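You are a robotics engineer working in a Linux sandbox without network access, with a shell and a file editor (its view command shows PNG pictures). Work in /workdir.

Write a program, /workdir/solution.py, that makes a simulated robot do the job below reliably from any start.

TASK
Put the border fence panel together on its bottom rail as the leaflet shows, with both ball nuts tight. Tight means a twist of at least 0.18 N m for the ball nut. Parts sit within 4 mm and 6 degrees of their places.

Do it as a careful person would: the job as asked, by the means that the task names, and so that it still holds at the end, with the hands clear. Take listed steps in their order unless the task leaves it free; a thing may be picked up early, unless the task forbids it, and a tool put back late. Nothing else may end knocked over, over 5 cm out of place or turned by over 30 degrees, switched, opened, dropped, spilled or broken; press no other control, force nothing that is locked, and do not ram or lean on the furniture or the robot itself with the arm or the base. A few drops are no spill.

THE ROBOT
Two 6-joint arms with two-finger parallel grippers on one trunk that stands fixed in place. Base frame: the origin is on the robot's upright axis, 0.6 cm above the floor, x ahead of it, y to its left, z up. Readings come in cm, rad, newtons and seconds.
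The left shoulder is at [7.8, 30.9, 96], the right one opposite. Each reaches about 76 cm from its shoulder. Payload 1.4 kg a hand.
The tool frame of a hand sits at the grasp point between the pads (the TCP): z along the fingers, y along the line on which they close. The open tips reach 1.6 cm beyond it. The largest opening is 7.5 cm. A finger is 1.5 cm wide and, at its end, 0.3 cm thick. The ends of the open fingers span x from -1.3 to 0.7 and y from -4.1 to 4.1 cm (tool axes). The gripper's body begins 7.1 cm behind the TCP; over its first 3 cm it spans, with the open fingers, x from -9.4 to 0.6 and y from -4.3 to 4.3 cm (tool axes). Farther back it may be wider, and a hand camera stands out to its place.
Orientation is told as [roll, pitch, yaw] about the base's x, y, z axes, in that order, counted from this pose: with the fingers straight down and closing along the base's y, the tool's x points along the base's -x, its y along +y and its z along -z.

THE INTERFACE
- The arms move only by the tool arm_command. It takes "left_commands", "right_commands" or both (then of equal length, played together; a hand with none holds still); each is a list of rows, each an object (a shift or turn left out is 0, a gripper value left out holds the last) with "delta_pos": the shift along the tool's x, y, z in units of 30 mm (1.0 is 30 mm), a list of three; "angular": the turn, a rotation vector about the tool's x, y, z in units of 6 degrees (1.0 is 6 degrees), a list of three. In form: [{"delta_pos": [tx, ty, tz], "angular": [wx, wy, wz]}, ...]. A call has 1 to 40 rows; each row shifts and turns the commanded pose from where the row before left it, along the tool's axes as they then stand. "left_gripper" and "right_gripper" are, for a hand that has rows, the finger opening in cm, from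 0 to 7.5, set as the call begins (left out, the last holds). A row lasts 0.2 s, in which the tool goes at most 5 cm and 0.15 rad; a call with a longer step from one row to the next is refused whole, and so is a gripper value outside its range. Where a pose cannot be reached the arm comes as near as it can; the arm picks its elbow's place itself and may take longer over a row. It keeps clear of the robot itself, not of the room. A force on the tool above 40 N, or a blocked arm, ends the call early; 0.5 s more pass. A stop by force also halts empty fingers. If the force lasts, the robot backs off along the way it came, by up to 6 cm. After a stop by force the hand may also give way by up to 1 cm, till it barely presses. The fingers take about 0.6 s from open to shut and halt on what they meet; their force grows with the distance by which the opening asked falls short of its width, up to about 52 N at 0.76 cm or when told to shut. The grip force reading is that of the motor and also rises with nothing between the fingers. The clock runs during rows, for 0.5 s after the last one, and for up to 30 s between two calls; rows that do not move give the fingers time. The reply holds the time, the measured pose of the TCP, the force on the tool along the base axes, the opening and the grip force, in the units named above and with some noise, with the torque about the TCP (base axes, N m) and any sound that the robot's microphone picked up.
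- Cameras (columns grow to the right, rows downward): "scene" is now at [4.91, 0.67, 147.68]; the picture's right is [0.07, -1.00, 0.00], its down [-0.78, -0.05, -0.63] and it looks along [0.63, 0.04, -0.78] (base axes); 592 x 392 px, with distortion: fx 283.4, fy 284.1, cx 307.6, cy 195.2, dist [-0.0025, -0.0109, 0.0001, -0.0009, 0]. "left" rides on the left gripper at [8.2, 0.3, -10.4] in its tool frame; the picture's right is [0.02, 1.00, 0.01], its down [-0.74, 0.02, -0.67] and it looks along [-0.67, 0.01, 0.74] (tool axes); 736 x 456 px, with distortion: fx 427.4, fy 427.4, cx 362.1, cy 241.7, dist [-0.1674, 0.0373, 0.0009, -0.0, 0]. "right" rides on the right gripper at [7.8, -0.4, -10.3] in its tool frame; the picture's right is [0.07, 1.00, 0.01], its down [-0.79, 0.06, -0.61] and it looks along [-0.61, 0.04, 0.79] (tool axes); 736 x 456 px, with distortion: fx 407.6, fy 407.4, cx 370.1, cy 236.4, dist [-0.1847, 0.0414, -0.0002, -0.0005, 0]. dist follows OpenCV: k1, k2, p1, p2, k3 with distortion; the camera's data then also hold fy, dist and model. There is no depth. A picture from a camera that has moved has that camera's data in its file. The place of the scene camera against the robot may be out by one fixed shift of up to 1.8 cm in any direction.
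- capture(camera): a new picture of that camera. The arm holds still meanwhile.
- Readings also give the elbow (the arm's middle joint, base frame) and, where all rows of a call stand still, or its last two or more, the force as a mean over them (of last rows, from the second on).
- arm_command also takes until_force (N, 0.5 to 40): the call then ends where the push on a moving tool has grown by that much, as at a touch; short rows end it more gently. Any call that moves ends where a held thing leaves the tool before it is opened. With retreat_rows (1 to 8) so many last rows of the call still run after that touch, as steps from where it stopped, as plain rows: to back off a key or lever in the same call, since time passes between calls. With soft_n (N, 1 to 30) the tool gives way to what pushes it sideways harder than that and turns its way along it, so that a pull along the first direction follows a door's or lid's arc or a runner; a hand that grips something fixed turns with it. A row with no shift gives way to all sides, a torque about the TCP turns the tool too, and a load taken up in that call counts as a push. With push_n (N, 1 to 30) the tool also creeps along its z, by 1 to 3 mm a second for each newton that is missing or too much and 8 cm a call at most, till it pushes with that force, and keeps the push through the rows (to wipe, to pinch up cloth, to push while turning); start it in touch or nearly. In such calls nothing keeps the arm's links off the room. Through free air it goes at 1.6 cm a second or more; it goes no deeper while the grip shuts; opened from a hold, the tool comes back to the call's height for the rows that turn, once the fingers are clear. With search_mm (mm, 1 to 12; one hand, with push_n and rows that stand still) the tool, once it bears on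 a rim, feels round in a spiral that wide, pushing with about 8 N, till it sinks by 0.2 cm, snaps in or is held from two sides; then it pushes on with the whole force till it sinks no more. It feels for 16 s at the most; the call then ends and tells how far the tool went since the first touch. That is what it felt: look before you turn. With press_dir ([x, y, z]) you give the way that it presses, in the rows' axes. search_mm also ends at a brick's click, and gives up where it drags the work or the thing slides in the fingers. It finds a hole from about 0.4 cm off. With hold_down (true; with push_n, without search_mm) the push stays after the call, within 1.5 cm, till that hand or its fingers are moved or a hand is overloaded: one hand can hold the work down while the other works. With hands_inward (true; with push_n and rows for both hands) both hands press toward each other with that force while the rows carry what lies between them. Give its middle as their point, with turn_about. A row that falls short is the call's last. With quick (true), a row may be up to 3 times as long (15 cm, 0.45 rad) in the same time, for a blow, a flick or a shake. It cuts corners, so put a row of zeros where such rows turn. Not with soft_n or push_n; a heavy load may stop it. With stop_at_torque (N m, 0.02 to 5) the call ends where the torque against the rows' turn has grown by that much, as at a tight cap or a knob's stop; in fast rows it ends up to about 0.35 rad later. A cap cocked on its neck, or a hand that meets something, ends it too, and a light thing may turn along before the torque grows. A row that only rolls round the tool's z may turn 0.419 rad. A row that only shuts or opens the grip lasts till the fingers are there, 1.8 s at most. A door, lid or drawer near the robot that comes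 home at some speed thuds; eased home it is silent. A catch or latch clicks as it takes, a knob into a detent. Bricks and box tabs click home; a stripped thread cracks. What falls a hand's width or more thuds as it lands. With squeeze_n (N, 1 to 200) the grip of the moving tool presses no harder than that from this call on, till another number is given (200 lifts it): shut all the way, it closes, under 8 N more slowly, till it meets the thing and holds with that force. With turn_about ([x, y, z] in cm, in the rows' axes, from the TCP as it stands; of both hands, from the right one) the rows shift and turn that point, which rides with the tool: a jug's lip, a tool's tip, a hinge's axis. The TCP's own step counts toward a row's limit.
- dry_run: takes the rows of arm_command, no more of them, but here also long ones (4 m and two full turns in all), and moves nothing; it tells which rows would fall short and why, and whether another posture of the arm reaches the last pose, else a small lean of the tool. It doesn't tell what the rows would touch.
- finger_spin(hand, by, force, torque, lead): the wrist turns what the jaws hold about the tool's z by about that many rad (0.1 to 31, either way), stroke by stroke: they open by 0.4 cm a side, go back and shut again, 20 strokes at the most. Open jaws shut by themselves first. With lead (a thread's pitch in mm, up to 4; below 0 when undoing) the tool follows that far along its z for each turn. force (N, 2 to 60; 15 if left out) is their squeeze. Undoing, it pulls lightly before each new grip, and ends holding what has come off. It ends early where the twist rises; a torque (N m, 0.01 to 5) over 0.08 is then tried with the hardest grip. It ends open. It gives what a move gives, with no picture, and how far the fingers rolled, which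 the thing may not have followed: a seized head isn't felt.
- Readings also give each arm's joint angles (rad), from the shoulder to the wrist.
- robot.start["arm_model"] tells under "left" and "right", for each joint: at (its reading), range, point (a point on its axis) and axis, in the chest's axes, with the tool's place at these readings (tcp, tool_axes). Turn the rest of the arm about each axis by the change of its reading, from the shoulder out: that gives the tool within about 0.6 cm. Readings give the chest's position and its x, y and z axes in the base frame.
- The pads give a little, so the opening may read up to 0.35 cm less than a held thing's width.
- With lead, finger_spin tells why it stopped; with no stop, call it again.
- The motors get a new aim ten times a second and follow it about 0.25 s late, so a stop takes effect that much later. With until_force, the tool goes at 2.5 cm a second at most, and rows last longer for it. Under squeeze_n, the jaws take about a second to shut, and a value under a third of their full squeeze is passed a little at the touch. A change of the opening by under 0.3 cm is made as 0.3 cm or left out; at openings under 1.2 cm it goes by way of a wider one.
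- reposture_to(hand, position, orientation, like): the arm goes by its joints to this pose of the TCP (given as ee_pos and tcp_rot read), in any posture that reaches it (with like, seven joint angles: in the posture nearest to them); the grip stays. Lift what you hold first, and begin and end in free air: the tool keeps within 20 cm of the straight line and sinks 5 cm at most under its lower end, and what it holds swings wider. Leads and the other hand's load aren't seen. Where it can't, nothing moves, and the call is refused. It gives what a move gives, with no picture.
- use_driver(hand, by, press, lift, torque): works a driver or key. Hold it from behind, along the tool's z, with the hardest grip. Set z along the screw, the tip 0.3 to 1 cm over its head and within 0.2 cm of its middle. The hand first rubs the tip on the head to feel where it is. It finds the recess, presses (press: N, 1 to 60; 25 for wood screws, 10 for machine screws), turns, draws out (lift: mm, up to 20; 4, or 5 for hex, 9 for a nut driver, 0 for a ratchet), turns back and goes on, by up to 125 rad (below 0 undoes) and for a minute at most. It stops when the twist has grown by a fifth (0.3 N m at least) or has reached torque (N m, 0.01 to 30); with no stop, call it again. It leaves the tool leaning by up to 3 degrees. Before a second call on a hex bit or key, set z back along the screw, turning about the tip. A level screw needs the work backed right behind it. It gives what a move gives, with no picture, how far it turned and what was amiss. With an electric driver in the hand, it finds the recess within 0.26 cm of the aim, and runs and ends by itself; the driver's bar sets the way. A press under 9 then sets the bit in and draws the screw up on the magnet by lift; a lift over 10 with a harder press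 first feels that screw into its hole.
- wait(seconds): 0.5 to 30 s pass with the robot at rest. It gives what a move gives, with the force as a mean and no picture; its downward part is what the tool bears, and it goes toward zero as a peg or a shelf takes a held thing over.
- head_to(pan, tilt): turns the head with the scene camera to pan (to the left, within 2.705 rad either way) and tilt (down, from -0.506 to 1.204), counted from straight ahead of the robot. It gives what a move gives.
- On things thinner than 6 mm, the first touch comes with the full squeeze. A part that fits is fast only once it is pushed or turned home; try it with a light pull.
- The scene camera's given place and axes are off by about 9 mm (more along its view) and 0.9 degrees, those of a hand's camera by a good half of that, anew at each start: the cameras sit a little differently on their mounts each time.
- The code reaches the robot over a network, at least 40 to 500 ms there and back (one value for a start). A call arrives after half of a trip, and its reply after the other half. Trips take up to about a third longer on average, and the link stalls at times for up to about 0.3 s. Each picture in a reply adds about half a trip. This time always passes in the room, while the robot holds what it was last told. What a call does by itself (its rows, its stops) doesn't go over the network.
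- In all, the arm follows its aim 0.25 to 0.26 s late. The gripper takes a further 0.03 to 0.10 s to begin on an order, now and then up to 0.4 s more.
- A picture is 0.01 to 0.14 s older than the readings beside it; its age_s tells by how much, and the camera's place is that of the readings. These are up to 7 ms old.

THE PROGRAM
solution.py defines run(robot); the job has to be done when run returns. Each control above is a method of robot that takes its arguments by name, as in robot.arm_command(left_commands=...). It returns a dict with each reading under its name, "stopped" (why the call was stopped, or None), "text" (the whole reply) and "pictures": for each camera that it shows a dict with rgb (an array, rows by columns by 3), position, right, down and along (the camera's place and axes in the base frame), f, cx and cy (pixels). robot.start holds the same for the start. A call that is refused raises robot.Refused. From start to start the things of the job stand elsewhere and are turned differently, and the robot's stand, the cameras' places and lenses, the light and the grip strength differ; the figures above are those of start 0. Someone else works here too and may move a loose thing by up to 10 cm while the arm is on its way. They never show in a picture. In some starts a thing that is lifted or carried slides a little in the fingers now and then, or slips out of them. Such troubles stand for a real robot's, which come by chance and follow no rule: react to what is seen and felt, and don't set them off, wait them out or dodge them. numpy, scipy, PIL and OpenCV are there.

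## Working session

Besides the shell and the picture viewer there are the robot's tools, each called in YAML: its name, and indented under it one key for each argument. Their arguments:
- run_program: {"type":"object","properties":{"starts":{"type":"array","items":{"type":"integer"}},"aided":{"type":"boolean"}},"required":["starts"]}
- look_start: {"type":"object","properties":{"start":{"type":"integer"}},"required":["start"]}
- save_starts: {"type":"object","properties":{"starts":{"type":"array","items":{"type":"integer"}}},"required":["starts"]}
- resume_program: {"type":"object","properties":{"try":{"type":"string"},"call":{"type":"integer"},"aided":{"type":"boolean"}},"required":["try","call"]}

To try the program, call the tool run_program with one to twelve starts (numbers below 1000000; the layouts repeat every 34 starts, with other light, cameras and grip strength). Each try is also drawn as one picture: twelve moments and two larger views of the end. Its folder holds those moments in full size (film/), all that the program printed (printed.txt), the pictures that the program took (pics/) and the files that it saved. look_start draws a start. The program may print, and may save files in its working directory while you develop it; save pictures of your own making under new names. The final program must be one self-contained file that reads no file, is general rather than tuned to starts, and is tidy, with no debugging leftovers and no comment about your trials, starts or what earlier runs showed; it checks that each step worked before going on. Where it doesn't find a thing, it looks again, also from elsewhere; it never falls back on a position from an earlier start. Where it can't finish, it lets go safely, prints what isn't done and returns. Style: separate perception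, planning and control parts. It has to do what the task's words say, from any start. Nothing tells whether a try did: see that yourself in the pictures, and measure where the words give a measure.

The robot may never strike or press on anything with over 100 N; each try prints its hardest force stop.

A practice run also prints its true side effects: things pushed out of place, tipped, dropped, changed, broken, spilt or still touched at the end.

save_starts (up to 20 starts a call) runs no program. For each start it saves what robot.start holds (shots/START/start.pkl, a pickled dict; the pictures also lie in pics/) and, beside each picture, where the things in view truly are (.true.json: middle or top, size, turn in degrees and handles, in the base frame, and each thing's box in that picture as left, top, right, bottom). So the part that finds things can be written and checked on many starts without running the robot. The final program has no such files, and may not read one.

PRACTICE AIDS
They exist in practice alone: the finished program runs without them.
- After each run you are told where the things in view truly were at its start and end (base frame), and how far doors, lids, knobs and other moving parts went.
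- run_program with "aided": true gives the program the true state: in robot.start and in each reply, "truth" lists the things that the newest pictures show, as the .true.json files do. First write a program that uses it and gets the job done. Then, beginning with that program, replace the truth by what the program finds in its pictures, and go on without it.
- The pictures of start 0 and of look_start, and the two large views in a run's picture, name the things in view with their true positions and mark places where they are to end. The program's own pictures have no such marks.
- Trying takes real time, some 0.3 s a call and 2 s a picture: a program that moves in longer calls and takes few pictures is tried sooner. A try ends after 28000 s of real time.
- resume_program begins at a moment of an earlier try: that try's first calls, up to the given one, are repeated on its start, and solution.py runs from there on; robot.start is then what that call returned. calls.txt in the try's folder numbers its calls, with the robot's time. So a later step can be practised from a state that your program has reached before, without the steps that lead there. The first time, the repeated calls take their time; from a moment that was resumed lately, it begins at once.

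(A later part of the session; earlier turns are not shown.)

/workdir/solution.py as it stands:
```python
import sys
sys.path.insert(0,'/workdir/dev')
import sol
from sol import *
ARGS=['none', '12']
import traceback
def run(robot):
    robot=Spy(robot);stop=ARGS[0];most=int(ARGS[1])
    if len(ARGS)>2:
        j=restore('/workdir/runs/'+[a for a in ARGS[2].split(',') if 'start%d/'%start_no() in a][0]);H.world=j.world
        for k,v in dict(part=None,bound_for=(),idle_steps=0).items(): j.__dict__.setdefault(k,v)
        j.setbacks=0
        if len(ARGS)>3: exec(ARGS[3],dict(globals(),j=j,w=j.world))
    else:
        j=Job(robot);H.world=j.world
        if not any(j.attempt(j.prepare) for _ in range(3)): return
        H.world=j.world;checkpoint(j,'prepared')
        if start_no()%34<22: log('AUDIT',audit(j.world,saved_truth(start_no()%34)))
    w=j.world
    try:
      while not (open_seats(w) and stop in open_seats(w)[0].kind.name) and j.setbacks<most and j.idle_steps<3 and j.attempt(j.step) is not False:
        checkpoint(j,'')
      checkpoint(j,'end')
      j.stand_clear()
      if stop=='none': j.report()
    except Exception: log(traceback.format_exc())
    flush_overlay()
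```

run_program:
  starts: [43,72,69,71,39,40,48,49,51,52]
  aided: true

```text
start 43: the program ran to its end; ended at 1488 s after 790 calls; force stops 0; side effects: none; picture: runs/047_start43/film.png
truly, at the start (base frame, cm): bottom rail middle [41.9, 3.8, 75.3], turned -89.0 degrees; picket shoe middle [27.9, 1.6, 74.3], turned -161.0 degrees; plain picket middle [42.0, 47.9, 84.4], turned -164.0 degrees; bud finial middle [32.6, -5.4, 76.5], turned -165.0 degrees; picket shoe middle [58.4, 15.1, 74.3], turned -54.0 degrees; twisted picket middle [43.5, 42.1, 85.4], turned -160.0 degrees; bud finial middle [37.1, -34.8, 77.5], turned 22.0 degrees; picket shoe middle [39.5, 28.5, 75.2], turned 148.0 degrees; twisted picket middle [42.6, 35.3, 85.4], turned 19.0 degrees; bud finial middle [47.6, -28.8, 77.5], turned 96.0 degrees; picket shoe middle [31.7, 47.0, 75.2], turned 81.0 degrees; plain picket middle [46.6, 30.6, 84.4], turned -69.0 degrees; bud finial middle [30.8, -29.6, 76.5], turned -33.0 degrees; end post middle [33.8, 40.6, 83.6], turned -77.0 degrees; end post middle [35.9, 32.7, 83.6], turned 105.0 degrees; punched top rail middle [47.0, -19.0, 76.1], turned 8.0 degrees
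truly, at the end (base frame, cm): bottom rail middle [41.9, 3.8, 75.3], turned -89.0 degrees; picket shoe middle [41.9, 12.5, 78.0], turned -89.0 degrees; plain picket middle [41.8, 12.5, 84.7], turned -179.0 degrees; bud finial middle [41.8, 12.4, 96.2], turned -89.0 degrees; picket shoe middle [41.9, 6.7, 78.0], turned -89.0 degrees; twisted picket middle [41.9, 6.7, 85.7], turned -179.0 degrees; bud finial middle [41.9, 6.7, 98.2], turned 1.0 degrees; picket shoe middle [42.1, -4.8, 78.0], turned -89.0 degrees; twisted picket middle [42.0, 0.9, 85.7], turned 1.0 degrees; bud finial middle [42.0, -4.8, 96.2], turned 91.0 degrees; picket shoe middle [42.0, 1.0, 78.0], turned -89.0 degrees; plain picket middle [42.0, -4.8, 84.7], turned -89.0 degrees; bud finial middle [41.9, 0.9, 98.2], turned -89.0 degrees; end post middle [42.1, -10.5, 83.9], turned -91.0 degrees; end post middle [41.8, 18.2, 83.9], turned 89.0 degrees; punched top rail middle [42.0, 3.8, 91.5], turned 91.0 degrees
The panel is together and both ball nuts are tight.

start 72: the program ran to its end; ended at 1607 s after 923 calls; force stops 0; side effects: none; picture: runs/047_start72/film.png
truly, at the start (base frame, cm): bottom rail middle [40.2, 8.5, 75.3], turned -66.0 degrees; picket shoe middle [24.8, 23.6, 74.4], turned -32.0 degrees; plain picket middle [40.5, 48.6, 83.7], turned 92.0 degrees; bud finial middle [41.0, -41.2, 76.5], turned 43.0 degrees; picket shoe middle [47.9, 46.7, 74.4], turned 66.0 degrees; twisted picket middle [43.4, 41.6, 84.6], turned 11.0 degrees; bud finial middle [25.9, -29.4, 77.3], turned 123.0 degrees; picket shoe middle [25.1, 11.9, 74.4], turned -68.0 degrees; twisted picket middle [41.8, 37.7, 84.6], turned 2.0 degrees; bud finial middle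 [37.3, -26.7, 77.3], turned 33.0 degrees; picket shoe middle [25.1, 50.0, 75.3], turned -109.0 degrees; plain picket middle [42.4, 32.3, 83.7], turned 97.0 degrees; bud finial middle [66.6, -33.0, 76.5], turned 91.0 degrees; end post middle [32.1, 43.2, 83.0], turned 98.0 degrees; end post middle [33.0, 35.7, 83.0], turned -175.0 degrees; punched top rail middle [38.6, -15.9, 76.0], turned 0.0 degrees
truly, at the end (base frame, cm): bottom rail middle [40.2, 8.5, 75.3], turned -66.0 degrees; picket shoe middle [41.3, 6.1, 77.8], turned -65.0 degrees; plain picket middle [37.0, 15.8, 84.0], turned 114.0 degrees; bud finial middle [39.1, 11.0, 96.4], turned 24.0 degrees; picket shoe middle [43.5, 1.3, 77.8], turned 24.0 degrees; twisted picket middle [41.3, 6.1, 84.9], turned -64.0 degrees; bud finial middle [41.3, 6.1, 96.4], turned 116.0 degrees; picket shoe middle [39.1, 11.0, 77.8], turned -66.0 degrees; twisted picket middle [39.2, 10.9, 84.9], turned -66.0 degrees; bud finial middle [37.0, 15.8, 94.5], turned 114.0 degrees; picket shoe middle [37.0, 15.8, 77.8], turned -155.0 degrees; plain picket middle [43.5, 1.3, 84.0], turned 114.0 degrees; bud finial middle [43.5, 1.3, 94.5], turned 114.0 degrees; end post middle [45.6, -3.5, 83.3], turned 23.0 degrees; end post middle [34.9, 20.6, 83.3], turned 112.0 degrees; punched top rail middle [40.2, 8.6, 90.2], turned -66.0 degrees
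Setback: the end post does not sit right.
The panel is together and both ball nuts are tight.

start 69: the program ran to its end; ended at 1558 s after 819 calls; force stops 0; side effects: none; picture: runs/047_start69/film.png
truly, at the start (base frame, cm): bottom rail middle [42.4, 3.8, 75.0], turned -80.0 degrees; picket shoe middle [25.8, 14.2, 74.0], turned 51.0 degrees; plain picket middle [46.4, 45.6, 84.1], turned 99.0 degrees; bud finial middle [53.9, 0.9, 76.2], turned 62.0 degrees; picket shoe middle [23.6, 39.6, 74.9], turned -85.0 degrees; twisted picket middle [47.0, 39.6, 85.2], turned 91.0 degrees; bud finial middle [40.5, -44.7, 77.2], turned 83.0 degrees; picket shoe middle [41.5, 39.5, 74.9], turned -179.0 degrees; twisted picket middle [50.3, 32.1, 85.2], turned 112.0 degrees; bud finial middle [41.8, -29.9, 77.2], turned -93.0 degrees; picket shoe middle [30.8, 7.1, 74.0], turned -81.0 degrees; plain picket middle [48.2, 27.7, 84.1], turned 96.0 degrees; bud finial middle [28.5, -43.9, 76.2], turned 76.0 degrees; end post middle [37.1, 39.8, 83.4], turned -81.0 degrees; end post middle [37.9, 31.6, 83.4], turned 96.0 degrees; punched top rail middle [45.1, -23.6, 75.4], turned -166.0 degrees
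truly, at the end (base frame, cm): bottom rail middle [42.4, 3.8, 75.0], turned -80.0 degrees; picket shoe middle [41.9, 6.7, 77.7], turned 100.0 degrees; plain picket middle [40.9, 12.4, 84.4], turned -80.0 degrees; bud finial middle [42.9, 1.0, 98.1], turned -169.0 degrees; picket shoe middle [42.9, 1.0, 77.7], turned 101.0 degrees; twisted picket middle [41.9, 6.7, 85.5], turned 10.0 degrees; bud finial middle [44.0, -4.7, 96.0], turned 101.0 degrees; picket shoe middle [44.0, -4.7, 77.7], turned 100.0 degrees; twisted picket middle [42.9, 1.0, 85.5], turned 11.0 degrees; bud finial middle [40.9, 12.4, 96.0], turned -79.0 degrees; picket shoe middle [40.9, 12.4, 77.7], turned 10.0 degrees; plain picket middle [44.0, -4.7, 84.4], turned 100.0 degrees; bud finial middle [41.9, 6.7, 98.1], turned -170.0 degrees; end post middle [45.0, -10.4, 83.7], turned 9.0 degrees; end post middle [39.8, 18.1, 83.7], turned 9.0 degrees; punched top rail middle [42.5, 3.9, 91.3], turned -80.0 degrees
The panel is together and both ball nuts are tight.

start 71: the program ran to its end; ended at 1751 s after 971 calls; force stops 0; side effects: none; picture: runs/047_start71/film.png
truly, at the start (base frame, cm): bottom rail middle [48.3, 3.3, 75.5], turned -67.0 degrees; picket shoe middle [34.2, 39.0, 75.5], turned -117.0 degrees; plain picket middle [49.5, 46.0, 83.8], turned -90.0 degrees; bud finial middle [39.0, -24.8, 77.6], turned -175.0 degrees; picket shoe middle [32.3, 16.0, 74.7], turned -140.0 degrees; twisted picket middle [49.9, 40.6, 84.8], turned 94.0 degrees; bud finial middle [34.9, -35.1, 76.7], turned -57.0 degrees; picket shoe middle [33.4, 56.4, 74.7], turned 168.0 degrees; twisted picket middle [50.3, 35.2, 84.8], turned 94.0 degrees; bud finial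 middle [50.5, -25.3, 77.6], turned 25.0 degrees; picket shoe middle [33.4, 10.2, 74.7], turned 109.0 degrees; plain picket middle [50.7, 29.8, 83.8], turned 179.0 degrees; bud finial middle [70.3, -37.9, 76.7], turned -125.0 degrees; end post middle [41.0, 41.0, 83.1], turned 95.0 degrees; end post middle [41.5, 33.5, 83.1], turned 1.0 degrees; punched top rail middle [49.7, -19.5, 76.3], turned 7.0 degrees
truly, at the end (base frame, cm): bottom rail middle [48.3, 3.3, 75.5], turned -67.0 degrees; picket shoe middle [51.4, -3.9, 78.0], turned -157.0 degrees; plain picket middle [51.5, -3.9, 84.1], turned -67.0 degrees; bud finial middle [45.3, 10.5, 94.6], turned -157.0 degrees; picket shoe middle [45.2, 10.5, 78.0], turned -156.0 degrees; twisted picket middle [49.4, 0.9, 85.1], turned 23.0 degrees; bud finial middle [47.3, 5.7, 96.4], turned 22.0 degrees; picket shoe middle [49.4, 0.9, 78.0], turned 23.0 degrees; twisted picket middle [47.3, 5.7, 85.1], turned 23.0 degrees; bud finial middle [51.5, -3.9, 94.6], turned 23.0 degrees; picket shoe middle [47.3, 5.7, 78.0], turned 113.0 degrees; plain picket middle [45.2, 10.5, 84.1], turned 113.0 degrees; bud finial middle [49.4, 0.8, 96.4], turned -67.0 degrees; end post middle [43.1, 15.3, 83.4], turned 22.0 degrees; end post middle [53.5, -8.7, 83.4], turned -68.0 degrees; punched top rail middle [48.3, 3.3, 90.3], turned -67.0 degrees
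The panel is together and both ball nuts are tight.

start 39: the program ran to its end; ended at 1493 s after 789 calls; force stops 0; side effects: none; picture: runs/047_start39/film.png
truly, at the start (base frame, cm): bottom rail middle [39.8, -3.2, 76.2], turned -98.0 degrees; picket shoe middle [33.3, 29.1, 76.1], turned 12.0 degrees; plain picket middle [57.5, 33.9, 84.9], turned -20.0 degrees; bud finial middle [54.9, -20.4, 77.4], turned -100.0 degrees; picket shoe middle [60.1, 4.7, 75.2], turned 114.0 degrees; twisted picket middle [56.0, 28.3, 85.9], turned -101.0 degrees; bud finial middle [31.2, -38.9, 78.2], turned 174.0 degrees; picket shoe middle [49.5, 48.2, 75.2], turned -22.0 degrees; twisted picket middle [54.6, 22.7, 85.9], turned 75.0 degrees; bud finial middle [38.1, -35.0, 78.2], turned -138.0 degrees; picket shoe middle [59.7, 11.0, 75.2], turned -174.0 degrees; plain picket middle [53.1, 17.2, 84.9], turned -15.0 degrees; bud finial middle [38.2, -46.7, 78.2], turned 133.0 degrees; end post middle [47.2, 31.7, 84.2], turned -14.0 degrees; end post middle [45.2, 24.1, 84.2], turned 75.0 degrees; punched top rail middle [40.1, -29.3, 76.8], turned 162.0 degrees
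truly, at the end (base frame, cm): bottom rail middle [39.8, -3.2, 76.2], turned -98.0 degrees; picket shoe middle [41.0, 5.0, 78.8], turned -8.0 degrees; plain picket middle [41.0, 5.0, 85.2], turned -8.0 degrees; bud finial middle [39.4, -6.0, 98.3], turned 172.0 degrees; picket shoe middle [38.6, -11.5, 78.8], turned 82.0 degrees; twisted picket middle [40.2, -0.5, 86.2], turned -98.0 degrees; bud finial middle [40.2, -0.5, 98.3], turned -11.0 degrees; picket shoe middle [40.2, -0.5, 78.8], turned -8.0 degrees; twisted picket middle [39.4, -6.0, 86.2], turned 82.0 degrees; bud finial middle [40.9, 5.0, 96.3], turned -8.0 degrees; picket shoe middle [39.4, -6.0, 78.8], turned 172.0 degrees; plain picket middle [38.6, -11.5, 85.2], turned -8.0 degrees; bud finial middle [38.6, -11.4, 96.3], turned 172.0 degrees; end post middle [37.9, -16.9, 84.5], turned -8.0 degrees; end post middle [41.7, 10.5, 84.5], turned 81.0 degrees; punched top rail middle [39.8, -3.2, 91.8], turned -98.0 degrees
The panel is together and both ball nuts are tight.

start 40: the program ran to its end; ended at 1688 s after 924 calls; force stops 0; side effects: none; picture: runs/047_start40/film.png
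truly, at the start (base frame, cm): bottom rail middle [46.8, -0.5, 76.4], turned -92.0 degrees; picket shoe middle [49.0, 18.5, 76.0], turned -108.0 degrees; plain picket middle [50.0, 41.8, 85.5], turned -2.0 degrees; bud finial middle [49.9, -18.8, 77.6], turned 88.0 degrees; picket shoe middle [42.3, 23.4, 76.3], turned 111.0 degrees; twisted picket middle [50.4, 35.9, 86.5], turned 8.0 degrees; bud finial middle [55.9, -30.7, 78.5], turned 8.0 degrees; picket shoe middle [43.6, 42.8, 76.3], turned -155.0 degrees; twisted picket middle [50.7, 29.9, 86.5], turned -89.0 degrees; bud finial middle [40.8, -31.2, 78.5], turned -60.0 degrees; picket shoe middle [54.4, 34.4, 76.3], turned 93.0 degrees; plain picket middle [51.1, 24.0, 85.5], turned 4.0 degrees; bud finial middle [34.7, -8.5, 77.6], turned 177.0 degrees; end post middle [40.6, 36.4, 84.7], turned 5.0 degrees; end post middle [41.1, 28.2, 84.7], turned 95.0 degrees; punched top rail middle [44.7, -23.7, 76.9], turned -6.0 degrees
truly, at the end (base frame, cm): bottom rail middle [46.8, -0.5, 76.4], turned -92.0 degrees; picket shoe middle [47.1, 8.1, 79.1], turned 179.0 degrees; plain picket middle [47.1, 8.1, 85.8], turned -1.0 degrees; bud finial middle [46.7, -3.4, 99.2], turned -2.0 degrees; picket shoe middle [46.8, -3.4, 79.1], turned -2.0 degrees; twisted picket middle [46.7, -3.4, 86.8], turned -2.0 degrees; bud finial middle [46.9, 2.4, 99.2], turned -1.0 degrees; picket shoe middle [46.9, 2.3, 79.1], turned -92.0 degrees; twisted picket middle [46.9, 2.3, 86.8], turned -92.0 degrees; bud finial middle [46.5, -9.1, 97.2], turned -92.0 degrees; picket shoe middle [46.5, -9.1, 79.1], turned -2.0 degrees; plain picket middle [46.6, -9.1, 85.8], turned -2.0 degrees; bud finial middle [47.1, 8.0, 97.2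], turned 178.0 degrees; end post middle [46.4, -14.9, 85.0], turned -3.0 degrees; end post middle [47.3, 13.8, 85.0], turned 87.0 degrees; punched top rail middle [46.9, -0.6, 92.6], turned 88.0 degrees
The panel is together and both ball nuts are tight.

start 48: the program ran to its end; ended at 1993 s after 993 calls; force stops 0; side effects: none; picture: runs/047_start48/film.png
truly, at the start (base frame, cm): bottom rail middle [54.5, 6.4, 76.2], turned -80.0 degrees; picket shoe middle [46.0, 46.5, 76.1], turned 45.0 degrees; plain picket middle [51.5, 46.9, 84.7], turned 89.0 degrees; bud finial middle [46.9, -30.0, 78.3], turned -50.0 degrees; picket shoe middle [30.3, 29.4, 76.1], turned -120.0 degrees; twisted picket middle [51.4, 41.4, 85.7], turned 176.0 degrees; bud finial middle [71.9, -32.0, 77.3], turned 24.0 degrees; picket shoe middle [39.8, 9.2, 75.3], turned -71.0 degrees; twisted picket middle [51.2, 35.8, 85.7], turned 177.0 degrees; bud finial middle [48.9, -25.2, 78.3], turned 147.0 degrees; picket shoe middle [24.5, 38.3, 75.3], turned 33.0 degrees; plain picket middle [51.1, 30.2, 84.7], turned 89.0 degrees; bud finial middle [39.3, -4.5, 77.3], turned 122.0 degrees; end post middle [42.3, 42.6, 84.0], turned -2.0 degrees; end post middle [42.1, 34.9, 84.0], turned 89.0 degrees; punched top rail middle [50.8, -17.0, 77.0], turned -170.0 degrees
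truly, at the end (base frame, cm): bottom rail middle [54.5, 6.4, 76.2], turned -80.0 degrees; picket shoe middle [55.9, -1.6, 78.7], turned 10.0 degrees; plain picket middle [56.0, -1.6, 85.0], turned 100.0 degrees; bud finial middle [56.0, -1.6, 95.7], turned -80.0 degrees; picket shoe middle [54.0, 9.0, 78.7], turned -170.0 degrees; twisted picket middle [55.0, 3.7, 86.0], turned -170.0 degrees; bud finial middle [54.1, 9.0, 97.7], turned 100.0 degrees; picket shoe middle [53.1, 14.4, 78.7], turned 10.0 degrees; twisted picket middle [54.1, 9.0, 86.0], turned -170.0 degrees; bud finial middle [55.0, 3.7, 97.7], turned -171.0 degrees; picket shoe middle [55.0, 3.7, 78.7], turned 100.0 degrees; plain picket middle [53.1, 14.3, 85.0], turned 100.0 degrees; bud finial middle [53.1, 14.4, 95.7], turned -170.0 degrees; end post middle [56.9, -6.9, 84.3], turned 8.0 degrees; end post middle [52.2, 19.7, 84.3], turned 99.0 degrees; punched top rail middle [54.5, 6.4, 91.4], turned -80.0 degrees
The panel is together and both ball nuts are tight.

start 49: the program ran to its end; ended at 1530 s after 789 calls; force stops 0; side effects: none; picture: runs/047_start49/film.png
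truly, at the start (base frame, cm): bottom rail middle [45.9, 3.1, 75.5], turned -82.0 degrees; picket shoe middle [23.6, 35.6, 74.6], turned -5.0 degrees; plain picket middle [48.6, 44.2, 83.7], turned -89.0 degrees; bud finial middle [51.8, -14.6, 76.6], turned 38.0 degrees; picket shoe middle [34.2, 16.0, 74.6], turned 6.0 degrees; twisted picket middle [48.5, 38.7, 84.7], turned 91.0 degrees; bud finial middle [38.0, -38.1, 77.5], turned -46.0 degrees; picket shoe middle [27.9, 45.8, 75.4], turned -84.0 degrees; twisted picket middle [45.5, 33.3, 84.7], turned -118.0 degrees; bud finial middle [49.0, -27.3, 77.5], turned 169.0 degrees; picket shoe middle [41.3, 47.5, 75.4], turned -151.0 degrees; plain picket middle [48.1, 27.9, 83.7], turned 174.0 degrees; bud finial middle [44.3, -28.8, 77.5], turned 12.0 degrees; end post middle [39.6, 40.1, 83.0], turned 88.0 degrees; end post middle [39.4, 32.6, 83.0], turned -1.0 degrees; punched top rail middle [50.3, -21.2, 75.9], turned 167.0 degrees
truly, at the end (base frame, cm): bottom rail middle [45.9, 3.1, 75.5], turned -82.0 degrees; picket shoe middle [46.3, 0.5, 77.9], turned -82.0 degrees; plain picket middle [44.9, 10.9, 84.0], turned -82.0 degrees; bud finial middle [46.3, 0.5, 96.3], turned -82.0 degrees; picket shoe middle [45.0, 10.9, 77.9], turned 8.0 degrees; twisted picket middle [45.6, 5.7, 85.0], turned 98.0 degrees; bud finial middle [45.6, 5.7, 96.3], turned 8.0 degrees; picket shoe middle [45.6, 5.7, 77.9], turned -172.0 degrees; twisted picket middle [46.3, 0.5, 85.0], turned -82.0 degrees; bud finial middle [47.0, -4.7, 94.4], turned -172.0 degrees; picket shoe middle [47.0, -4.7, 77.9], turned -82.0 degrees; plain picket middle [47.0, -4.7, 84.0], turned -172.0 degrees; bud finial middle [44.9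, 10.9, 94.4], turned 6.0 degrees; end post middle [47.7, -9.9, 83.3], turned 96.0 degrees; end post middle [44.2, 16.1, 83.3], turned -84.0 degrees; punched top rail middle [46.0, 3.1, 90.2], turned -82.0 degrees
The panel is together and both ball nuts are tight.

start 51: the program ran to its end; ended at 1938 s after 964 calls; force stops 0; side effects: none; picture: runs/047_start51/film.png
truly, at the start (base frame, cm): bottom rail middle [40.8, 29.5, 75.7], turned -75.0 degrees; picket shoe middle [26.9, 76.1, 74.8], turned 8.0 degrees; plain picket middle [37.9, 67.5, 84.1], turned -164.0 degrees; bud finial middle [22.7, 26.9, 76.9], turned 7.0 degrees; picket shoe middle [27.3, 66.2, 75.7], turned 114.0 degrees; twisted picket middle [39.1, 62.1, 85.1], turned 13.0 degrees; bud finial middle [50.9, 11.8, 76.9], turned -71.0 degrees; picket shoe middle [35.8, 59.7, 75.7], turned -57.0 degrees; twisted picket middle [40.2, 56.7, 85.1], turned -72.0 degrees; bud finial middle [40.8, -8.7, 77.7], turned -11.0 degrees; picket shoe middle [32.2, 67.3, 75.7], turned -11.0 degrees; plain picket middle [41.4, 51.3, 84.1], turned -74.0 degrees; bud finial middle [55.4, -14.0, 77.7], turned 156.0 degrees; end post middle [30.0, 61.3, 83.4], turned 102.0 degrees; end post middle [31.6, 53.8, 83.4], turned 102.0 degrees; punched top rail middle [42.4, -2.3, 76.1], turned 164.0 degrees
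truly, at the end (base frame, cm): bottom rail middle [40.8, 29.5, 75.7], turned -75.0 degrees; picket shoe middle [38.8, 37.2, 78.3], turned 15.0 degrees; plain picket middle [42.8, 21.8, 84.4], turned -165.0 degrees; bud finial middle [40.1, 32.1, 96.9], turned 105.0 degrees; picket shoe middle [40.2, 32.1, 78.3], turned 15.0 degrees; twisted picket middle [41.5, 26.9, 85.4], turned 15.0 degrees; bud finial middle [42.9, 21.8, 95.0], turned -75.0 degrees; picket shoe middle [42.8, 21.8, 78.3], turned -75.0 degrees; twisted picket middle [40.2, 32.1, 85.4], turned -76.0 degrees; bud finial middle [38.8, 37.2, 95.0], turned 15.0 degrees; picket shoe middle [41.5, 26.9, 78.3], turned 105.0 degrees; plain picket middle [38.8, 37.2, 84.4], turned -75.0 degrees; bud finial middle [41.5, 27.0, 96.9], turned -165.0 degrees; end post middle [44.2, 16.6, 83.7], turned -167.0 degrees; end post middle [37.5, 42.4, 83.7], turned 13.0 degrees; punched top rail middle [40.8, 29.5, 90.7], turned 105.0 degrees
Setback: the punched top rail does not go in.
Setback: the left arm cannot reach that far.
The panel is together and both ball nuts are tight.

start 52: the program ran to its end; ended at 1522 s after 866 calls; force stops 0; side effects: none; picture: runs/047_start52/film.png
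truly, at the start (base frame, cm): bottom rail middle [46.0, -10.5, 76.2], turned -109.0 degrees; picket shoe middle [44.2, 31.5, 76.2], turned -61.0 degrees; plain picket middle [55.3, 29.1, 84.8], turned -12.0 degrees; bud finial middle [44.1, -53.5, 78.3], turned -153.0 degrees; picket shoe middle [40.9, 43.1, 75.3], turned 151.0 degrees; twisted picket middle [54.4, 23.6, 85.8], turned 85.0 degrees; bud finial middle [63.0, -45.6, 77.4], turned 152.0 degrees; picket shoe middle [31.0, -0.4, 75.3], turned -37.0 degrees; twisted picket middle [53.6, 18.0, 85.8], turned 166.0 degrees; bud finial middle [37.1, -40.4, 78.3], turned -22.0 degrees; picket shoe middle [49.0, 8.8, 76.2], turned 113.0 degrees; plain picket middle [52.8, 12.4, 84.8], turned 166.0 degrees; bud finial middle [27.6, -16.4, 77.4], turned -24.0 degrees; end post middle [45.4, 26.0, 84.1], turned 81.0 degrees; end post middle [44.3, 18.3, 84.1], turned -101.0 degrees; punched top rail middle [40.2, -34.1, 77.1], turned -2.0 degrees
truly, at the end (base frame, cm): bottom rail middle [46.0, -10.5, 76.2], turned -109.0 degrees; picket shoe middle [43.4, -18.2, 78.8], turned -19.0 degrees; plain picket middle [48.6, -2.7, 85.1], turned -19.0 degrees; bud finial middle [43.3, -18.2, 96.0], turned -109.0 degrees; picket shoe middle [46.9, -7.9, 78.8], turned 162.0 degrees; twisted picket middle [46.8, -7.9, 86.1], turned 71.0 degrees; bud finial middle [46.8, -7.9, 97.9], turned 161.0 degrees; picket shoe middle [48.6, -2.7, 78.8], turned -19.0 degrees; twisted picket middle [45.1, -13.1, 86.1], turned 161.0 degrees; bud finial middle [48.6, -2.7, 96.0], turned 71.0 degrees; picket shoe middle [45.1, -13.1, 78.8], turned 71.0 degrees; plain picket middle [43.3, -18.2, 85.1], turned 161.0 degrees; bud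 finial middle [45.1, -13.0, 97.9], turned -109.0 degrees; end post middle [50.3, 2.5, 84.4], turned 70.0 degrees; end post middle [41.6, -23.4, 84.4], turned 160.0 degrees; punched top rail middle [46.0, -10.4, 91.6], turned 72.0 degrees
The panel is together and both ball nuts are tight.
```

```bash
cd /workdir/dev; cp -r src src_v7; cat build.py; cat src/10_model.py
```

```text
import glob,sys,os
src=''.join(open(f).read() for f in sorted(glob.glob('/workdir/dev/src/*.py')))
open('/workdir/dev/sol.py','w').write(src+"\nexec(open('/workdir/dev/hooks.py').read())\n")
if len(sys.argv)>1:
    if sys.argv[1]=='final': open('/workdir/solution.py','w').write(''.join(l for l in src.splitlines(True) if not l.lstrip().startswith('log(')))
    else: open('/workdir/solution.py','w').write("import sys\nsys.path.insert(0,'/workdir/dev')\nimport sol\nfrom sol import *\nARGS=%r\n"%sys.argv[2:]+open('/workdir/dev/'+sys.argv[1]).read())
"""Puts the border fence panel together on its bottom rail.

Model:       geometry helpers, the arms' kinematics and the shapes of the kit.
Perception:  outlines are fitted to pictures; one Kalman filter holds every
             part's pose together with the arms' and cameras' errors.
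Planning:    grasps, view points and collision-free paths.
Control:     arm motion, the skills (pick, align, insert, screw) and the job.

Lengths are in cm and angles in rad. Poses are 4 x 4 matrices; a twist is
[shift, turn] in the axes of the frame that it moves.
"""
import contextlib
import functools
import itertools
from dataclasses import dataclass

import cv2
import numpy as np
from scipy.spatial.distance import cdist
from scipy.spatial.transform import Rotation

# =============================================================================
# Model: geometry
# =============================================================================

X, Y, Z = 0, 1, 2
UP = np.array([0.0, 0.0, 1.0])
DEG = np.pi / 180
QUARTER = np.pi / 2


def pose(axes=None, place=(0, 0, 0)):
    result = np.eye(4)
    if axes is not None:
        result[:3, :3] = axes
    result[:3, 3] = place
    return result


def shift(x=0.0, y=0.0, z=0.0):
    """A translation; the lengths may be arrays."""
    place = np.stack(np.broadcast_arrays(x, y, z), axis=-1)
    result = np.tile(np.eye(4), place.shape[:-1] + (1, 1))
    result[..., :3, 3] = place
    return result


def turn(axis, angle):
    """Rotation about a coordinate axis; the angle may be an array."""
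    i, j = (axis + 1) % 3, (axis + 2) % 3
    result = np.zeros(np.shape(angle) + (4, 4))
    result[..., axis, axis] = result[..., 3, 3] = 1
    result[..., i, i] = result[..., j, j] = np.cos(angle)
    result[..., j, i] = np.sin(angle)
    result[..., i, j] = -result[..., j, i]
    return result


def inverse(frame):
    return np.linalg.inv(frame)


def apply(frame, points):
    return np.asarray(points, float) @ frame[:3, :3].T + frame[:3, 3]


def norm(vectors):
    return np.linalg.norm(vectors, axis=-1)


def unit(vectors):
    return vectors / (norm(vectors)[..., None] + 1e-12)


def from_twist(twist):
    return pose(cv2.Rodrigues(np.asarray(twist[3:6], float))[0], twist[:3])


def to_twist(frame):
    return np.r_[frame[:3, 3], Rotation.from_matrix(frame[:3, :3]).as_rotvec()]


def adjoint(frame):
    """Carries a twist from the axes of a frame to those of its parent."""
    result = np.zeros((6, 6))
    result[:3, :3] = result[3:, 3:] = frame[:3, :3]
    result[:3, 3:] = np.cross(frame[:3, 3], frame[:3, :3].T).T
    return result


def between(first, last, share):
    return first @ from_twist(share * to_twist(inverse(first) @ last))


def heading(frame):
    return np.arctan2(frame[1, 0], frame[0, 0])


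def lean(frame):
    return np.arccos(np.clip(frame[2, 2], -1, 1))


def wrap(angle, period=2 * np.pi):
    return (angle + period / 2) % period - period / 2


# =============================================================================
# Model: arm kinematics, from the arm's foot at shoulder height
# =============================================================================

SIDES = {"left": 1, "right": -1}
JOINT_AXES = (Z, Y, Y, Y, Z, X)
LINK_STEPS = np.array([(0, 0, 0), (2, 0, 0), (0, 0, 26.4), (24.5, 0, 6), (7.4, 0, 0), (0, 0, 0)])
FULL_SPAN, STRAIGHT_ELBOW = 51.6, -1.33
FLANGE = pose([[0, 0, 1], [0, 1, 0], [-1, 0, 0]], (16.63, 0, -4.4))
JOINT_LOW = np.array([-2.2, -1.536, -1.536, -1.536, -1.45, -2.059])
JOINT_HIGH = np.array([2.2, 2.059, 1.483, 1.536, 1.45, 2.059])
FINGERS_DOWN = np.diag([-1.0, 1.0, -1.0, 1.0])
LINK_MASSES = np.array([0, 1.5, 1.0, 0.45, 0.4, 0.7])
LINK_CENTRES = np.array([(0, 0, 0), (0, 0, 13), (12, 0, 5), (5, 0, 2), (2, 0, 0), (8, 0, -1)], float)


def tool_axes(yaw, tilt):
    """Fingers down, then leaning by tilt toward the compass direction yaw."""
    return turn(Z, yaw) @ turn(Y, -np.asarray(tilt)) @ FINGERS_DOWN


def link_frames(joints):
    """The six links and the tool, for one or many sets of joint angles."""
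    frames = []
    for k, axis in enumerate(JOINT_AXES):
        step = turn(axis, joints[..., k])
        step[..., :3, 3] = LINK_STEPS[k]
        frames.append(frames[-1] @ step if frames else step)
    return np.stack(frames + [frames[-1] @ FLANGE], axis=-3)


def forward(joints):
    return link_frames(joints)[..., 6, :, :]


def solve_joints(tool):
    """Elbow-up joint angles for one or many tool poses; NaN if out of reach."""
    upper, fore = LINK_STEPS[2, 2], norm(LINK_STEPS[3])
    wrist = tool @ inverse(FLANGE)
    yaw = np.arctan2(wrist[..., 1, 3], wrist[..., 0, 3])
    wrist = turn(Z, -yaw) @ wrist
    side = np.arcsin(np.clip(wrist[..., 1, 0], -1, 1))
    pitch = np.arctan2(-wrist[..., 2, 0], wrist[..., 0, 0])
    out = wrist[..., 0, 3] - LINK_STEPS[1, 0] - LINK_STEPS[4, 0] * np.cos(pitch)
    rise = wrist[..., 2, 3] + LINK_STEPS[4, 0] * np.sin(pitch)
    span = np.hypot(out, rise)
    with np.errstate(invalid="ignore"):
        at_shoulder = np.arccos((upper ** 2 + span ** 2 - fore ** 2) / (2 * upper * span))
        at_elbow = np.arccos((upper ** 2 + fore ** 2 - span ** 2) / (2 * upper * fore))
    shoulder = QUARTER - np.arctan2(rise, out) - at_shoulder
    elbow = QUARTER + np.arctan2(LINK_STEPS[3, 2], LINK_STEPS[3, 0]) - at_elbow
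    rest = turn(Z, -side) @ turn(Y, -pitch) @ wrist
    roll = np.arctan2(rest[..., 2, 1], rest[..., 1, 1])
    return np.stack([yaw, shoulder, elbow, pitch - shoulder - elbow, side, roll], axis=-1)


def joint_twists(frames, seen_from):
    """Columns: the twist of a frame for a unit turn of each joint."""
    local = inverse(seen_from) @ frames[:6]
    axes = local[range(6), :3, JOINT_AXES]
    return np.vstack([np.cross(local[:, :3, 3], axes).T, axes.T])


def gravity_torques(joints):
    frames = link_frames(joints)[..., :6, :, :]
    origins = frames[..., :3, 3]
    centres = np.einsum("...kij,kj->...ki", frames[..., :3, :3], LINK_CENTRES) + origins
    torques = []
    for k, axis in enumerate(JOINT_AXES):
        lever = np.einsum("k,...ki->...i", LINK_MASSES[k:], centres[..., k:, :] - origins[..., k:k + 1, :])
        along = frames[..., k, :3, axis]
        torques.append(0.0981 * (along[..., 1] * lever[..., 0] - along[..., 0] * lever[..., 1]))
    return np.stack(torques, axis=-1)


# =============================================================================
# Model: shapes
# =============================================================================

SLAB_NORMALS = unit(np.array([v for v in itertools.product((1, 0, -1), repeat=3) if v > (0, 0, 0)], float))


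def ring(z, half_x, half_y=None, sides=4, x=0.0, y=0.0, bevel=0.0):
    """A level, anticlockwise outline: a rectangle, a bevelled square or a circle."""
    if bevel:
        cut = 1 - bevel
        corners = np.array([(1, -cut), (1, cut), (cut, 1), (-cut, 1), (-1, cut), (-1, -cut), (-cut, -1), (cut, -1)])
    elif sides == 4:
        corners = np.array([(1, -1), (1, 1), (-1, 1), (-1, -1)])
    else:
        angles = np.arange(sides) * 2 * np.pi / sides
        corners = np.c_[np.cos(angles), np.sin(angles)]
    return np.c_[corners * (half_x, half_y or half_x) + (x, y), np.full(len(corners), z)]


class Shape:
    """A union of roughly convex solids, with the edges that a camera can see. If it is motley,
    its solids differ in colour and show against each other."""

    def __init__(self, is_motley=False):
        self.is_motley, self.solids = is_motley, []
        self.ends = np.zeros((0, 2, 3))
        self.normals = np.zeros((0, 2, 3))
        self.owner = np.zeros(0, int)
        self.is_rim = np.zeros(0, bool)

    def _add_edges(self, starts, stops, first, second, is_rim=False):
        count = starts.size // 3
        self.ends = np.r_[self.ends, np.stack([starts, stops], -2).reshape(-1, 2, 3)]
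        self.normals = np.r_[self.normals, np.stack([first, second], -2).reshape(-1, 2, 3)]
        self.owner = np.r_[self.owner, np.full(count, len(self.solids) - 1)]
        self.is_rim = np.r_[self.is_rim, np.full(count, is_rim)]

    def skin(self, rings, foot=True, head=True, outline=True):
        """Adds the solid through the rings; foot and head tell if its end edges show."""
        rings = np.array(rings)
        self.solids.append(rings.reshape(-1, 3))
        if outline:
            following = np.roll(rings, -1, axis=1)
            walls = unit(np.cross(following[1:] - rings[:-1], rings[1:] - following[:-1]))
            cap = np.tile(UP, (1, rings.shape[1], 1))
            faces = np.r_[-cap, walls, cap]
            levels = slice(0 if foot else 1, None if head else -1)
            self._add_edges(rings[levels], following[levels], faces[:-1][levels], faces[1:][levels])
            self._add_edges(rings[:-1], rings[1:], walls, np.roll(walls, 1, axis=1))
        return self

    def solid(self, levels, foot=True, head=True, outline=True, **section):
        return self.skin([ring(*level, **section) for level in levels], foot, head, outline)

    def hole(self, z, half, facing=1, **section):
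        """Adds the rim of a hole in the solid added last."""
        rim = ring(z, half, **section)
        following = np.roll(rim, -1, axis=0)
        outward = unit(rim + following - 2 * rim.mean(axis=0))
        self._add_edges(rim, following, np.tile(facing * UP, (len(rim), 1)), outward, True)
        return self

    def _spread_inside(self, count):
        """Points well inside the solids that lie far from each other."""
        random, pool = np.random.default_rng(0), []
        for solid in self.solids:
            ends = solid[random.integers(len(solid), size=(2, 200))]
            points, middle = ends[0] + random.uniform(size=(200, 1)) * (ends[1] - ends[0]), solid.mean(axis=0)
            pool.append(middle + (points - middle) * np.maximum(0.6, 1 - 3 / np.ptp(solid, axis=0)))
        pool = np.concatenate(pool)
        chosen = [pool[norm(pool - self.centre).argmin()]]
        while len(chosen) < count:
            chosen.append(pool[cdist(pool, chosen).min(axis=1).argmax()])
        return np.array(chosen)

    def finish(self):
        reach = [points @ SLAB_NORMALS.T for points in self.solids]
        self.slabs = np.array([(r.min(axis=0), r.max(axis=0)) for r in reach])
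        self.boxes = np.array([(points.min(axis=0), points.max(axis=0)) for points in self.solids])
        low, high = self.boxes[:, 0].min(axis=0), self.boxes[:, 1].max(axis=0)
        self.centre, self.extent = (low + high) / 2, high - low
        self.core = self._spread_inside(14)
        return self


RAIL_FEET, HOLE_FLOOR, RAIL_TOP = 0.8, 1.2, 3.6
PICKET_PLACES, POST_PLACES = (-8.4, -2.8, 2.8, 8.4), (-14.0, 14.0)
SHOE_HEIGHT = 1.7
PLAIN_LENGTH, TWISTED_LENGTH = 19.5, 21.5
POST_SHOULDER, POST_LENGTH = 16.0, 18.0
TOP_RAIL_THICKNESS = 0.8
BALL_HEIGHT, BALL_RADIUS = 2.67, 1.6
THREAD_LEAD = 0.125 / (2 * np.pi)
SOCKET_DEPTH = 1.6
BOARD_THICKNESS = 0.9
RACK_FLOOR, RACK_TOP, RACK_DEPTH = 1.2, 3.9, 9.5
RACK_POSTS, RACK_PICKETS = (-4.0, 4.0), (-8.7, -2.9, 2.9, 8.7)


def bottom_rail_shape():
    shape = Shape().solid([(RAIL_FEET, 16, 1.6), (RAIL_TOP, 16, 1.6)], foot=False)
    for x in PICKET_PLACES:
        shape.hole(RAIL_TOP, 0.65, x=x)
    for x in POST_PLACES:
        shape.hole(RAIL_TOP, 1.05, x=x)
    for x in POST_PLACES:
        shape.solid([(0, 2, 6.5), (RAIL_FEET, 2, 6.5)], x=x)
    return shape.finish()


def top_rail_shape():
    shape = Shape().solid([(0, 15.5, 1.25), (TOP_RAIL_THICKNESS, 15.5, 1.25)])
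    for z, facing in ((TOP_RAIL_THICKNESS, 1), (0, -1)):
        for x in PICKET_PLACES:
            shape.hole(z, 0.72, facing, x=x)
        for x in POST_PLACES:
            shape.hole(z, 0.5, facing, x=x, sides=16)
    return shape.finish()


def shoe_shape():
    shape = Shape().solid([(0, 1.4), (0.9, 1.4), (SHOE_HEIGHT, 0.9)], bevel=0.13)
    return shape.hole(SHOE_HEIGHT, 0.65).hole(0, 0.65, -1).finish()


def picket_shape(length, twist=None):
    """A square bar; between the two heights of a twist it makes one whole turn."""
    foot, head = [(0, 0.42), (0.18, 0.6)], [(length - 0.18, 0.6), (length, 0.42)]
    if twist is None:
        return Shape().solid(foot + head, bevel=0.1).finish()
    low, high = twist
    shape = Shape().solid(foot + [(low, 0.6)], head=False, bevel=0.1).solid([(high, 0.6)] + head, foot=False, bevel=0.1)
    rings = [apply(turn(Z, 2 * np.pi * share), ring(low + share * (high - low), 0.6, bevel=0.1))
             for share in np.linspace(0, 1, 33)]
    shape.skin(rings, foot=False, head=False)
    shape.normals[(np.ptp(shape.ends[..., 2], axis=1) == 0) & (shape.owner == 2)] = 0
    return shape.finish()


def post_shape():
    shape = Shape().solid([(0, 1.0), (POST_SHOULDER, 1.0)], bevel=0.13)
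    stud = [(POST_SHOULDER, 0.38), (POST_LENGTH - 0.1, 0.38), (POST_LENGTH, 0.3)]
    return shape.solid(stud, foot=False, sides=16).finish()


def nut_shape():
    angles = np.linspace(-0.9, 1.5, 16)
    ball = zip(BALL_HEIGHT + BALL_RADIUS * np.sin(angles), BALL_RADIUS * np.cos(angles))
    shape = Shape().solid([(0, 1.1), (1.35, 1.1)], sides=28).hole(0, 0.46, -1, sides=12)
    return shape.solid(ball, sides=28).finish()


def finial_shape():
    collar = [(2.45, 0.42), (2.8, 0.8), (3.05, 0.45)]
    bud = [(3.1, 0.45), (3.5, 0.94), (3.8, 1.07), (4.2, 1.1), (4.6, 0.95), (5.2, 0.7), (6.0, 0.22)]
    return Shape().solid([(0, 1.0), (2.0, 1.0)]).solid(collar, sides=16).solid(bud, sides=24).finish()


def board_shape(reach=(13.2, 13.8, 13.2, 13.8), is_rack=False):
    """A board that reaches so far toward +x, +y, -x and -y. The rack has two blocks in which the
    bars stand, the pickets' toward +y. Its depth varies, so of its board only the sides are fitted."""
    right, back, left, front = reach
    levels = [(z, (right + left) / 2, (back + front) / 2) for z in (0, BOARD_THICKNESS)]
    shape = Shape(is_motley=True).solid(levels, x=(right - left) / 2, y=(back - front) / 2)
    if is_rack:
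        shape.normals[np.ptp(shape.ends[..., 0], axis=1) > 0] = 0
        for y, halves in ((0, (7.0, 1.9)), (RACK_DEPTH, (11.6, 1.5))):
            shape.solid([(BOARD_THICKNESS, *halves), (RACK_TOP, *halves)], foot=False, y=y)
    return shape.finish()


def loaded_rack_shape():
    """The rack as it is first looked for: with the outlines of the bars that stand in it."""
    shape = board_shape((13.15, 13.0, 13.15, 12.0), is_rack=True)
    for x in RACK_POSTS:
        shape.solid([(RACK_TOP, 1.0), (RACK_FLOOR + POST_SHOULDER, 1.0)], foot=False, x=x, bevel=0.13)
    for x in RACK_PICKETS:
        shape.solid([(RACK_TOP, 0.6), (RACK_FLOOR + PLAIN_LENGTH, 0.6)], foot=False, head=False, x=x, y=RACK_DEPTH)
    return shape


def leaflet_shape():
    """A card that leans back, toward +y, in three strips."""
    shape, edges = Shape(), [ring(24.6 * share, 20.0, 0.05, y=13.5 * share) for share in (0, 0.25, 0.6, 1)]
    for k in range(3):
        shape.skin(edges[k:k + 2], foot=k == 0, head=k == 2)
    return shape.finish()


@dataclass(frozen=True, eq=False)
class Kind:
    """A sort of thing: how it looks, its turning symmetry, how many the kit has, its width in
    the grip, its mass in kg, and the leans in which it can lie besides standing upright."""
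    name: str
    shape: Shape
    material: str
    period: float
    count: int = 1
    width: float = 0.0
    mass: float = 0.0
    leans: tuple = ()

    @functools.lru_cache(maxsize=64)
    def resting(self, leaning, size):
        """The pose in which it rests with this lean, with its middle over the origin."""
        turned = turn(Y, leaning)
        lowest = min(apply(turned, solid)[:, 2].min() for solid in self.shape.solids)
        return shift(*-size * np.r_[apply(turned, self.shape.centre)[:2], lowest]) @ turned


BOTTOM_RAIL = Kind("bottom rail", bottom_rail_shape(), "steel", np.pi)
SHOE = Kind("picket shoe", shoe_shape(), "iron", QUARTER, 4, 2.8, 0.05, (QUARTER, np.pi))
PLAIN = Kind("plain picket", picket_shape(PLAIN_LENGTH), "steel", QUARTER, 2, 1.2, 0.22, (QUARTER,))
TWISTED = Kind("twisted picket", picket_shape(TWISTED_LENGTH, (6.1, 15.45)), "steel", QUARTER, 2, 1.2, 0.24, (QUARTER,))
POST = Kind("end post", post_shape(), "steel", QUARTER, 2, 2.0, 0.15, (QUARTER,))
TOP_RAIL = Kind("punched top rail", top_rail_shape(), "steel", np.pi, 1, 2.5, 0.4)
NUT = Kind("ball nut", nut_shape(), "iron", 15 * DEG, 2, 2 * BALL_RADIUS, 0.12, (79 * DEG, 45 * DEG, 107 * DEG))
FINIAL = Kind("bud finial", finial_shape(), "brass", QUARTER, 4, 2.0, 0.07, (88.5 * DEG,))
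RACK = Kind("bar rack", loaded_rack_shape(), "wood", 2 * np.pi)
BOARD = Kind("board", board_shape(), "wood", 2 * np.pi)
LEAFLET = Kind("leaflet", leaflet_shape(), "paper", 2 * np.pi)
BARS = (POST, PLAIN, TWISTED)
FIXTURES = (BOTTOM_RAIL, LEAFLET, RACK, BOARD)
SMALL_KINDS = (SHOE, NUT, FINIAL)
LOOSE_KINDS = (*BARS, TOP_RAIL, *SMALL_KINDS)

# Sections of a finger: z, back x, front x, inner and outer y from the opening.
FINGER_SECTIONS = np.array([
    (-7.0, -9.4, 0.8, 0.1, 2.0), (-4.3, -9.4, 0.8, 0.1, 2.0), (-3.2, -5.85, 0.70, 0.40, 1.49),
    (-2.0, -3.95, 0.67, 0.20, 1.0), (-0.9, -2.65, 0.65, 0.06, 0.65), (0.3, -1.55, 0.63, 0.0, 0.495),
    (1.48, -0.5, 0.6, 0.0, 0.29), (1.63, -0.35, 0.5, 0.04, 0.27)])
FULL_OPENING, PALM = 7.5, -5.7


def hand_shape(opening):
    """The fingers, whose ends have an outline, and the body behind them."""
    shape = Shape()
    for side in (1, -1):
        rings = [ring(z, (front - back) / 2, (outer - inner) / 2, x=(front + back) / 2,
                      y=side * (opening + inner + outer) / 2) for z, back, front, inner, outer in FINGER_SECTIONS]
        shape.skin(rings[4:], foot=False).skin(rings[2:5], foot=False, head=False).skin(rings[:3], outline=False)
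    return shape.solid([(-9, 5.1, 4.4), (PALM, 5.1, 4.4)], outline=False, x=-4.3).finish()


def hand_spheres(opening, camera):
    """Rows of x, y, z and radius that cover the gripper and its camera, in tool axes."""
    spheres = []
    for z in (1.4, 0.7, 0.0, -0.9, -1.9, -3.0, -4.8):
        back, front, inner, outer = (np.interp(z, FINGER_SECTIONS[:, 0], c) for c in FINGER_SECTIONS[:, 1:].T)
        radius = outer / 2
        for x in np.linspace(back + radius, front - radius, max(2, round((front - back) / (0.6 + radius)))):
            spheres += [(x, side * (opening / 2 + radius), z, radius) for side in (1, -1)]
    spheres += [(x, y, -7.1, 1.6) for x in np.linspace(-8, -0.8, 4) for y in (-3.0, 0, 3.0)]
    spheres += [(-8.0, 0, -9.4, 1.8)] + [(-4.4, 0, z, 3.2) for z in (-11, -14.5, -18)]
    housing = camera[:3, 3] - 1.6 * camera[:3, 2]
    spheres += [(*point, 0.8) for point in np.linspace((-1, 0, -12.5), housing, 8)[:-1]]
    return np.array(spheres + [(*housing, 1.9)])


def guard_spheres(opening, camera):
    """Rows of x, y, z and radius, in tool axes, that the robot itself keeps off its body."""
    carriages = [(x, side * max(opening / 2 + 0.7, 2), -7.1, 4.6) for x in (-3.2, -0.8) for side in (1, -1)]
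    body = [(-8, 3, -7.1, 3.6), (-8, -3, -7.1, 3.6), (-4.4, 0, -18, 5.2)]
    return np.array(carriages + body + [(*camera[:3, 3] - 1.6 * camera[:3, 2], 3.7)])


# The plate on which the arms stand, and the mast of the head.
ROBOT_BODY = Shape().solid([(70, 17, 42), (90, 17, 42)], x=-3).solid([(90, 9.5, 12), (140, 9.5, 12)], x=-2.5).finish()

# Link number, then x, y, z and radius in that link's axes.
LINK_SPHERES = np.array(
    [(1, 0, 0, z, 4.2) for z in (7, 14, 21, 27)] + [(2, x, 0, 6, 3.8) for x in (2, 8, 13.5, 19, 24.5)]
    + [(3, 3.0, 0, 4.5, 4.0), (3, 7.4, 0, 5.2, 3.6), (3, 7.4, 0, 7.5, 3.6)])
```

```bash
cd /workdir/dev; python3 build.py final; awk 'length>125{print FILENAME": "FNR": "length": "$0}' ../solution.py; echo; awk 'length>120' ../solution.py | wc -l; grep -n "#" ../solution.py | grep -v "# ====" ; grep -n -i -E "trial|debug|truth|start [0-9]|run [0-9]|print\(|open\(|import " ../solution.py; python3 -m pyflakes ../solution.py 2>&1 | head
```

```text
../solution.py: 857: 129:             place = place @ inverse(self.kind.resting(lean(place), self.size)) @ self.kind.resting(self.kind.leans[0], self.size)
../solution.py: 1210: 126:         return any(norm(other.centre - centre) < 1.6 for other in self.parts if other is not part and other.certainty == SURE)
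../solution.py: 1238: 126:         """Looks for a bar that has slid far in the fingers, or swung about the pads. If it fits so well, it is left there."""
../solution.py: 1701: 126:         boxes += [(world.on_rail(seat.x, seat.z), *box, 1.0) for seat in filled for box in seat.kind.shape.boxes * world.size]
../solution.py: 1975: 131:     return Holds(poses @ shift(x, y, z + 0.8) @ swings @ shift(z=-0.8), drawbacks + 0.7 + 0.4 * norm(shares.T) ** 2, holds.opening)
../solution.py: 2154: 128:         """How the part may be put down. One that lies may be laid down again, and one that is propped up be let go as it is."""
../solution.py: 2168: 130:             rough = cramped + self.rough_costs(self.grasps, stopovers) + np.minimum(self.rough_costs(onward, stopovers), dead_end)
../solution.py: 2185: 129:         gaps = np.minimum([room.box_distances(points)[~room.is_flat].min(axis=0), to_edges, world.inside_bench(points) / 2], 2.0)
../solution.py: 2437: 126:         feet, tops = (self.world.in_view(arm.lens, eye, arm, self.spots + np.outer(self.is_tall, UP * up)) for up in (-11, 5))
../solution.py: 2645: 127:         """Goes through the tool poses that it can reach, while a point that rides on the tool pushes with these forces (N)."""

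39
23:# Model: geometry
108:# Model: arm kinematics, from the arm's foot at shoulder height
183:# Model: shapes
409:# Sections of a finger: z, back x, front x, inner and outer y from the opening.
450:# The plate on which the arms stand, and the mast of the head.
453:# Link number, then x, y, z and radius in that link's axes.
460:# Perception: fitting an outline to a picture
730:# Perception: one Kalman filter over the arms, the cameras and the parts
1276:# Perception: finding things whose places are not known
1673:# Planning: room to move, and paths through it
1827:# Planning: grasps, and moves from one place to another
1838:# Where a part may be gripped: x and z on the part, and the drawback of that spot.
2228:# Planning: what to do next
2320:# Planning: where to look from
2473:# Control: moving the arms
2681:# A nut's ball fits fairly well wherever its neck points.
2783:# Control: skills
3161:# Control: the job
12:import contextlib
13:import functools
14:import itertools
15:from dataclasses import dataclass
17:import cv2
18:import numpy as np
19:from scipy.spatial.distance import cdist
20:from scipy.spatial.transform import Rotation
3336:            print(f"Setback: {setback}.")
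3359:        print(f"Not done: {'; '.join(undone)}." if undone else "The panel is together and both ball nuts are tight.")
python3.13: No module named pyflakes
```

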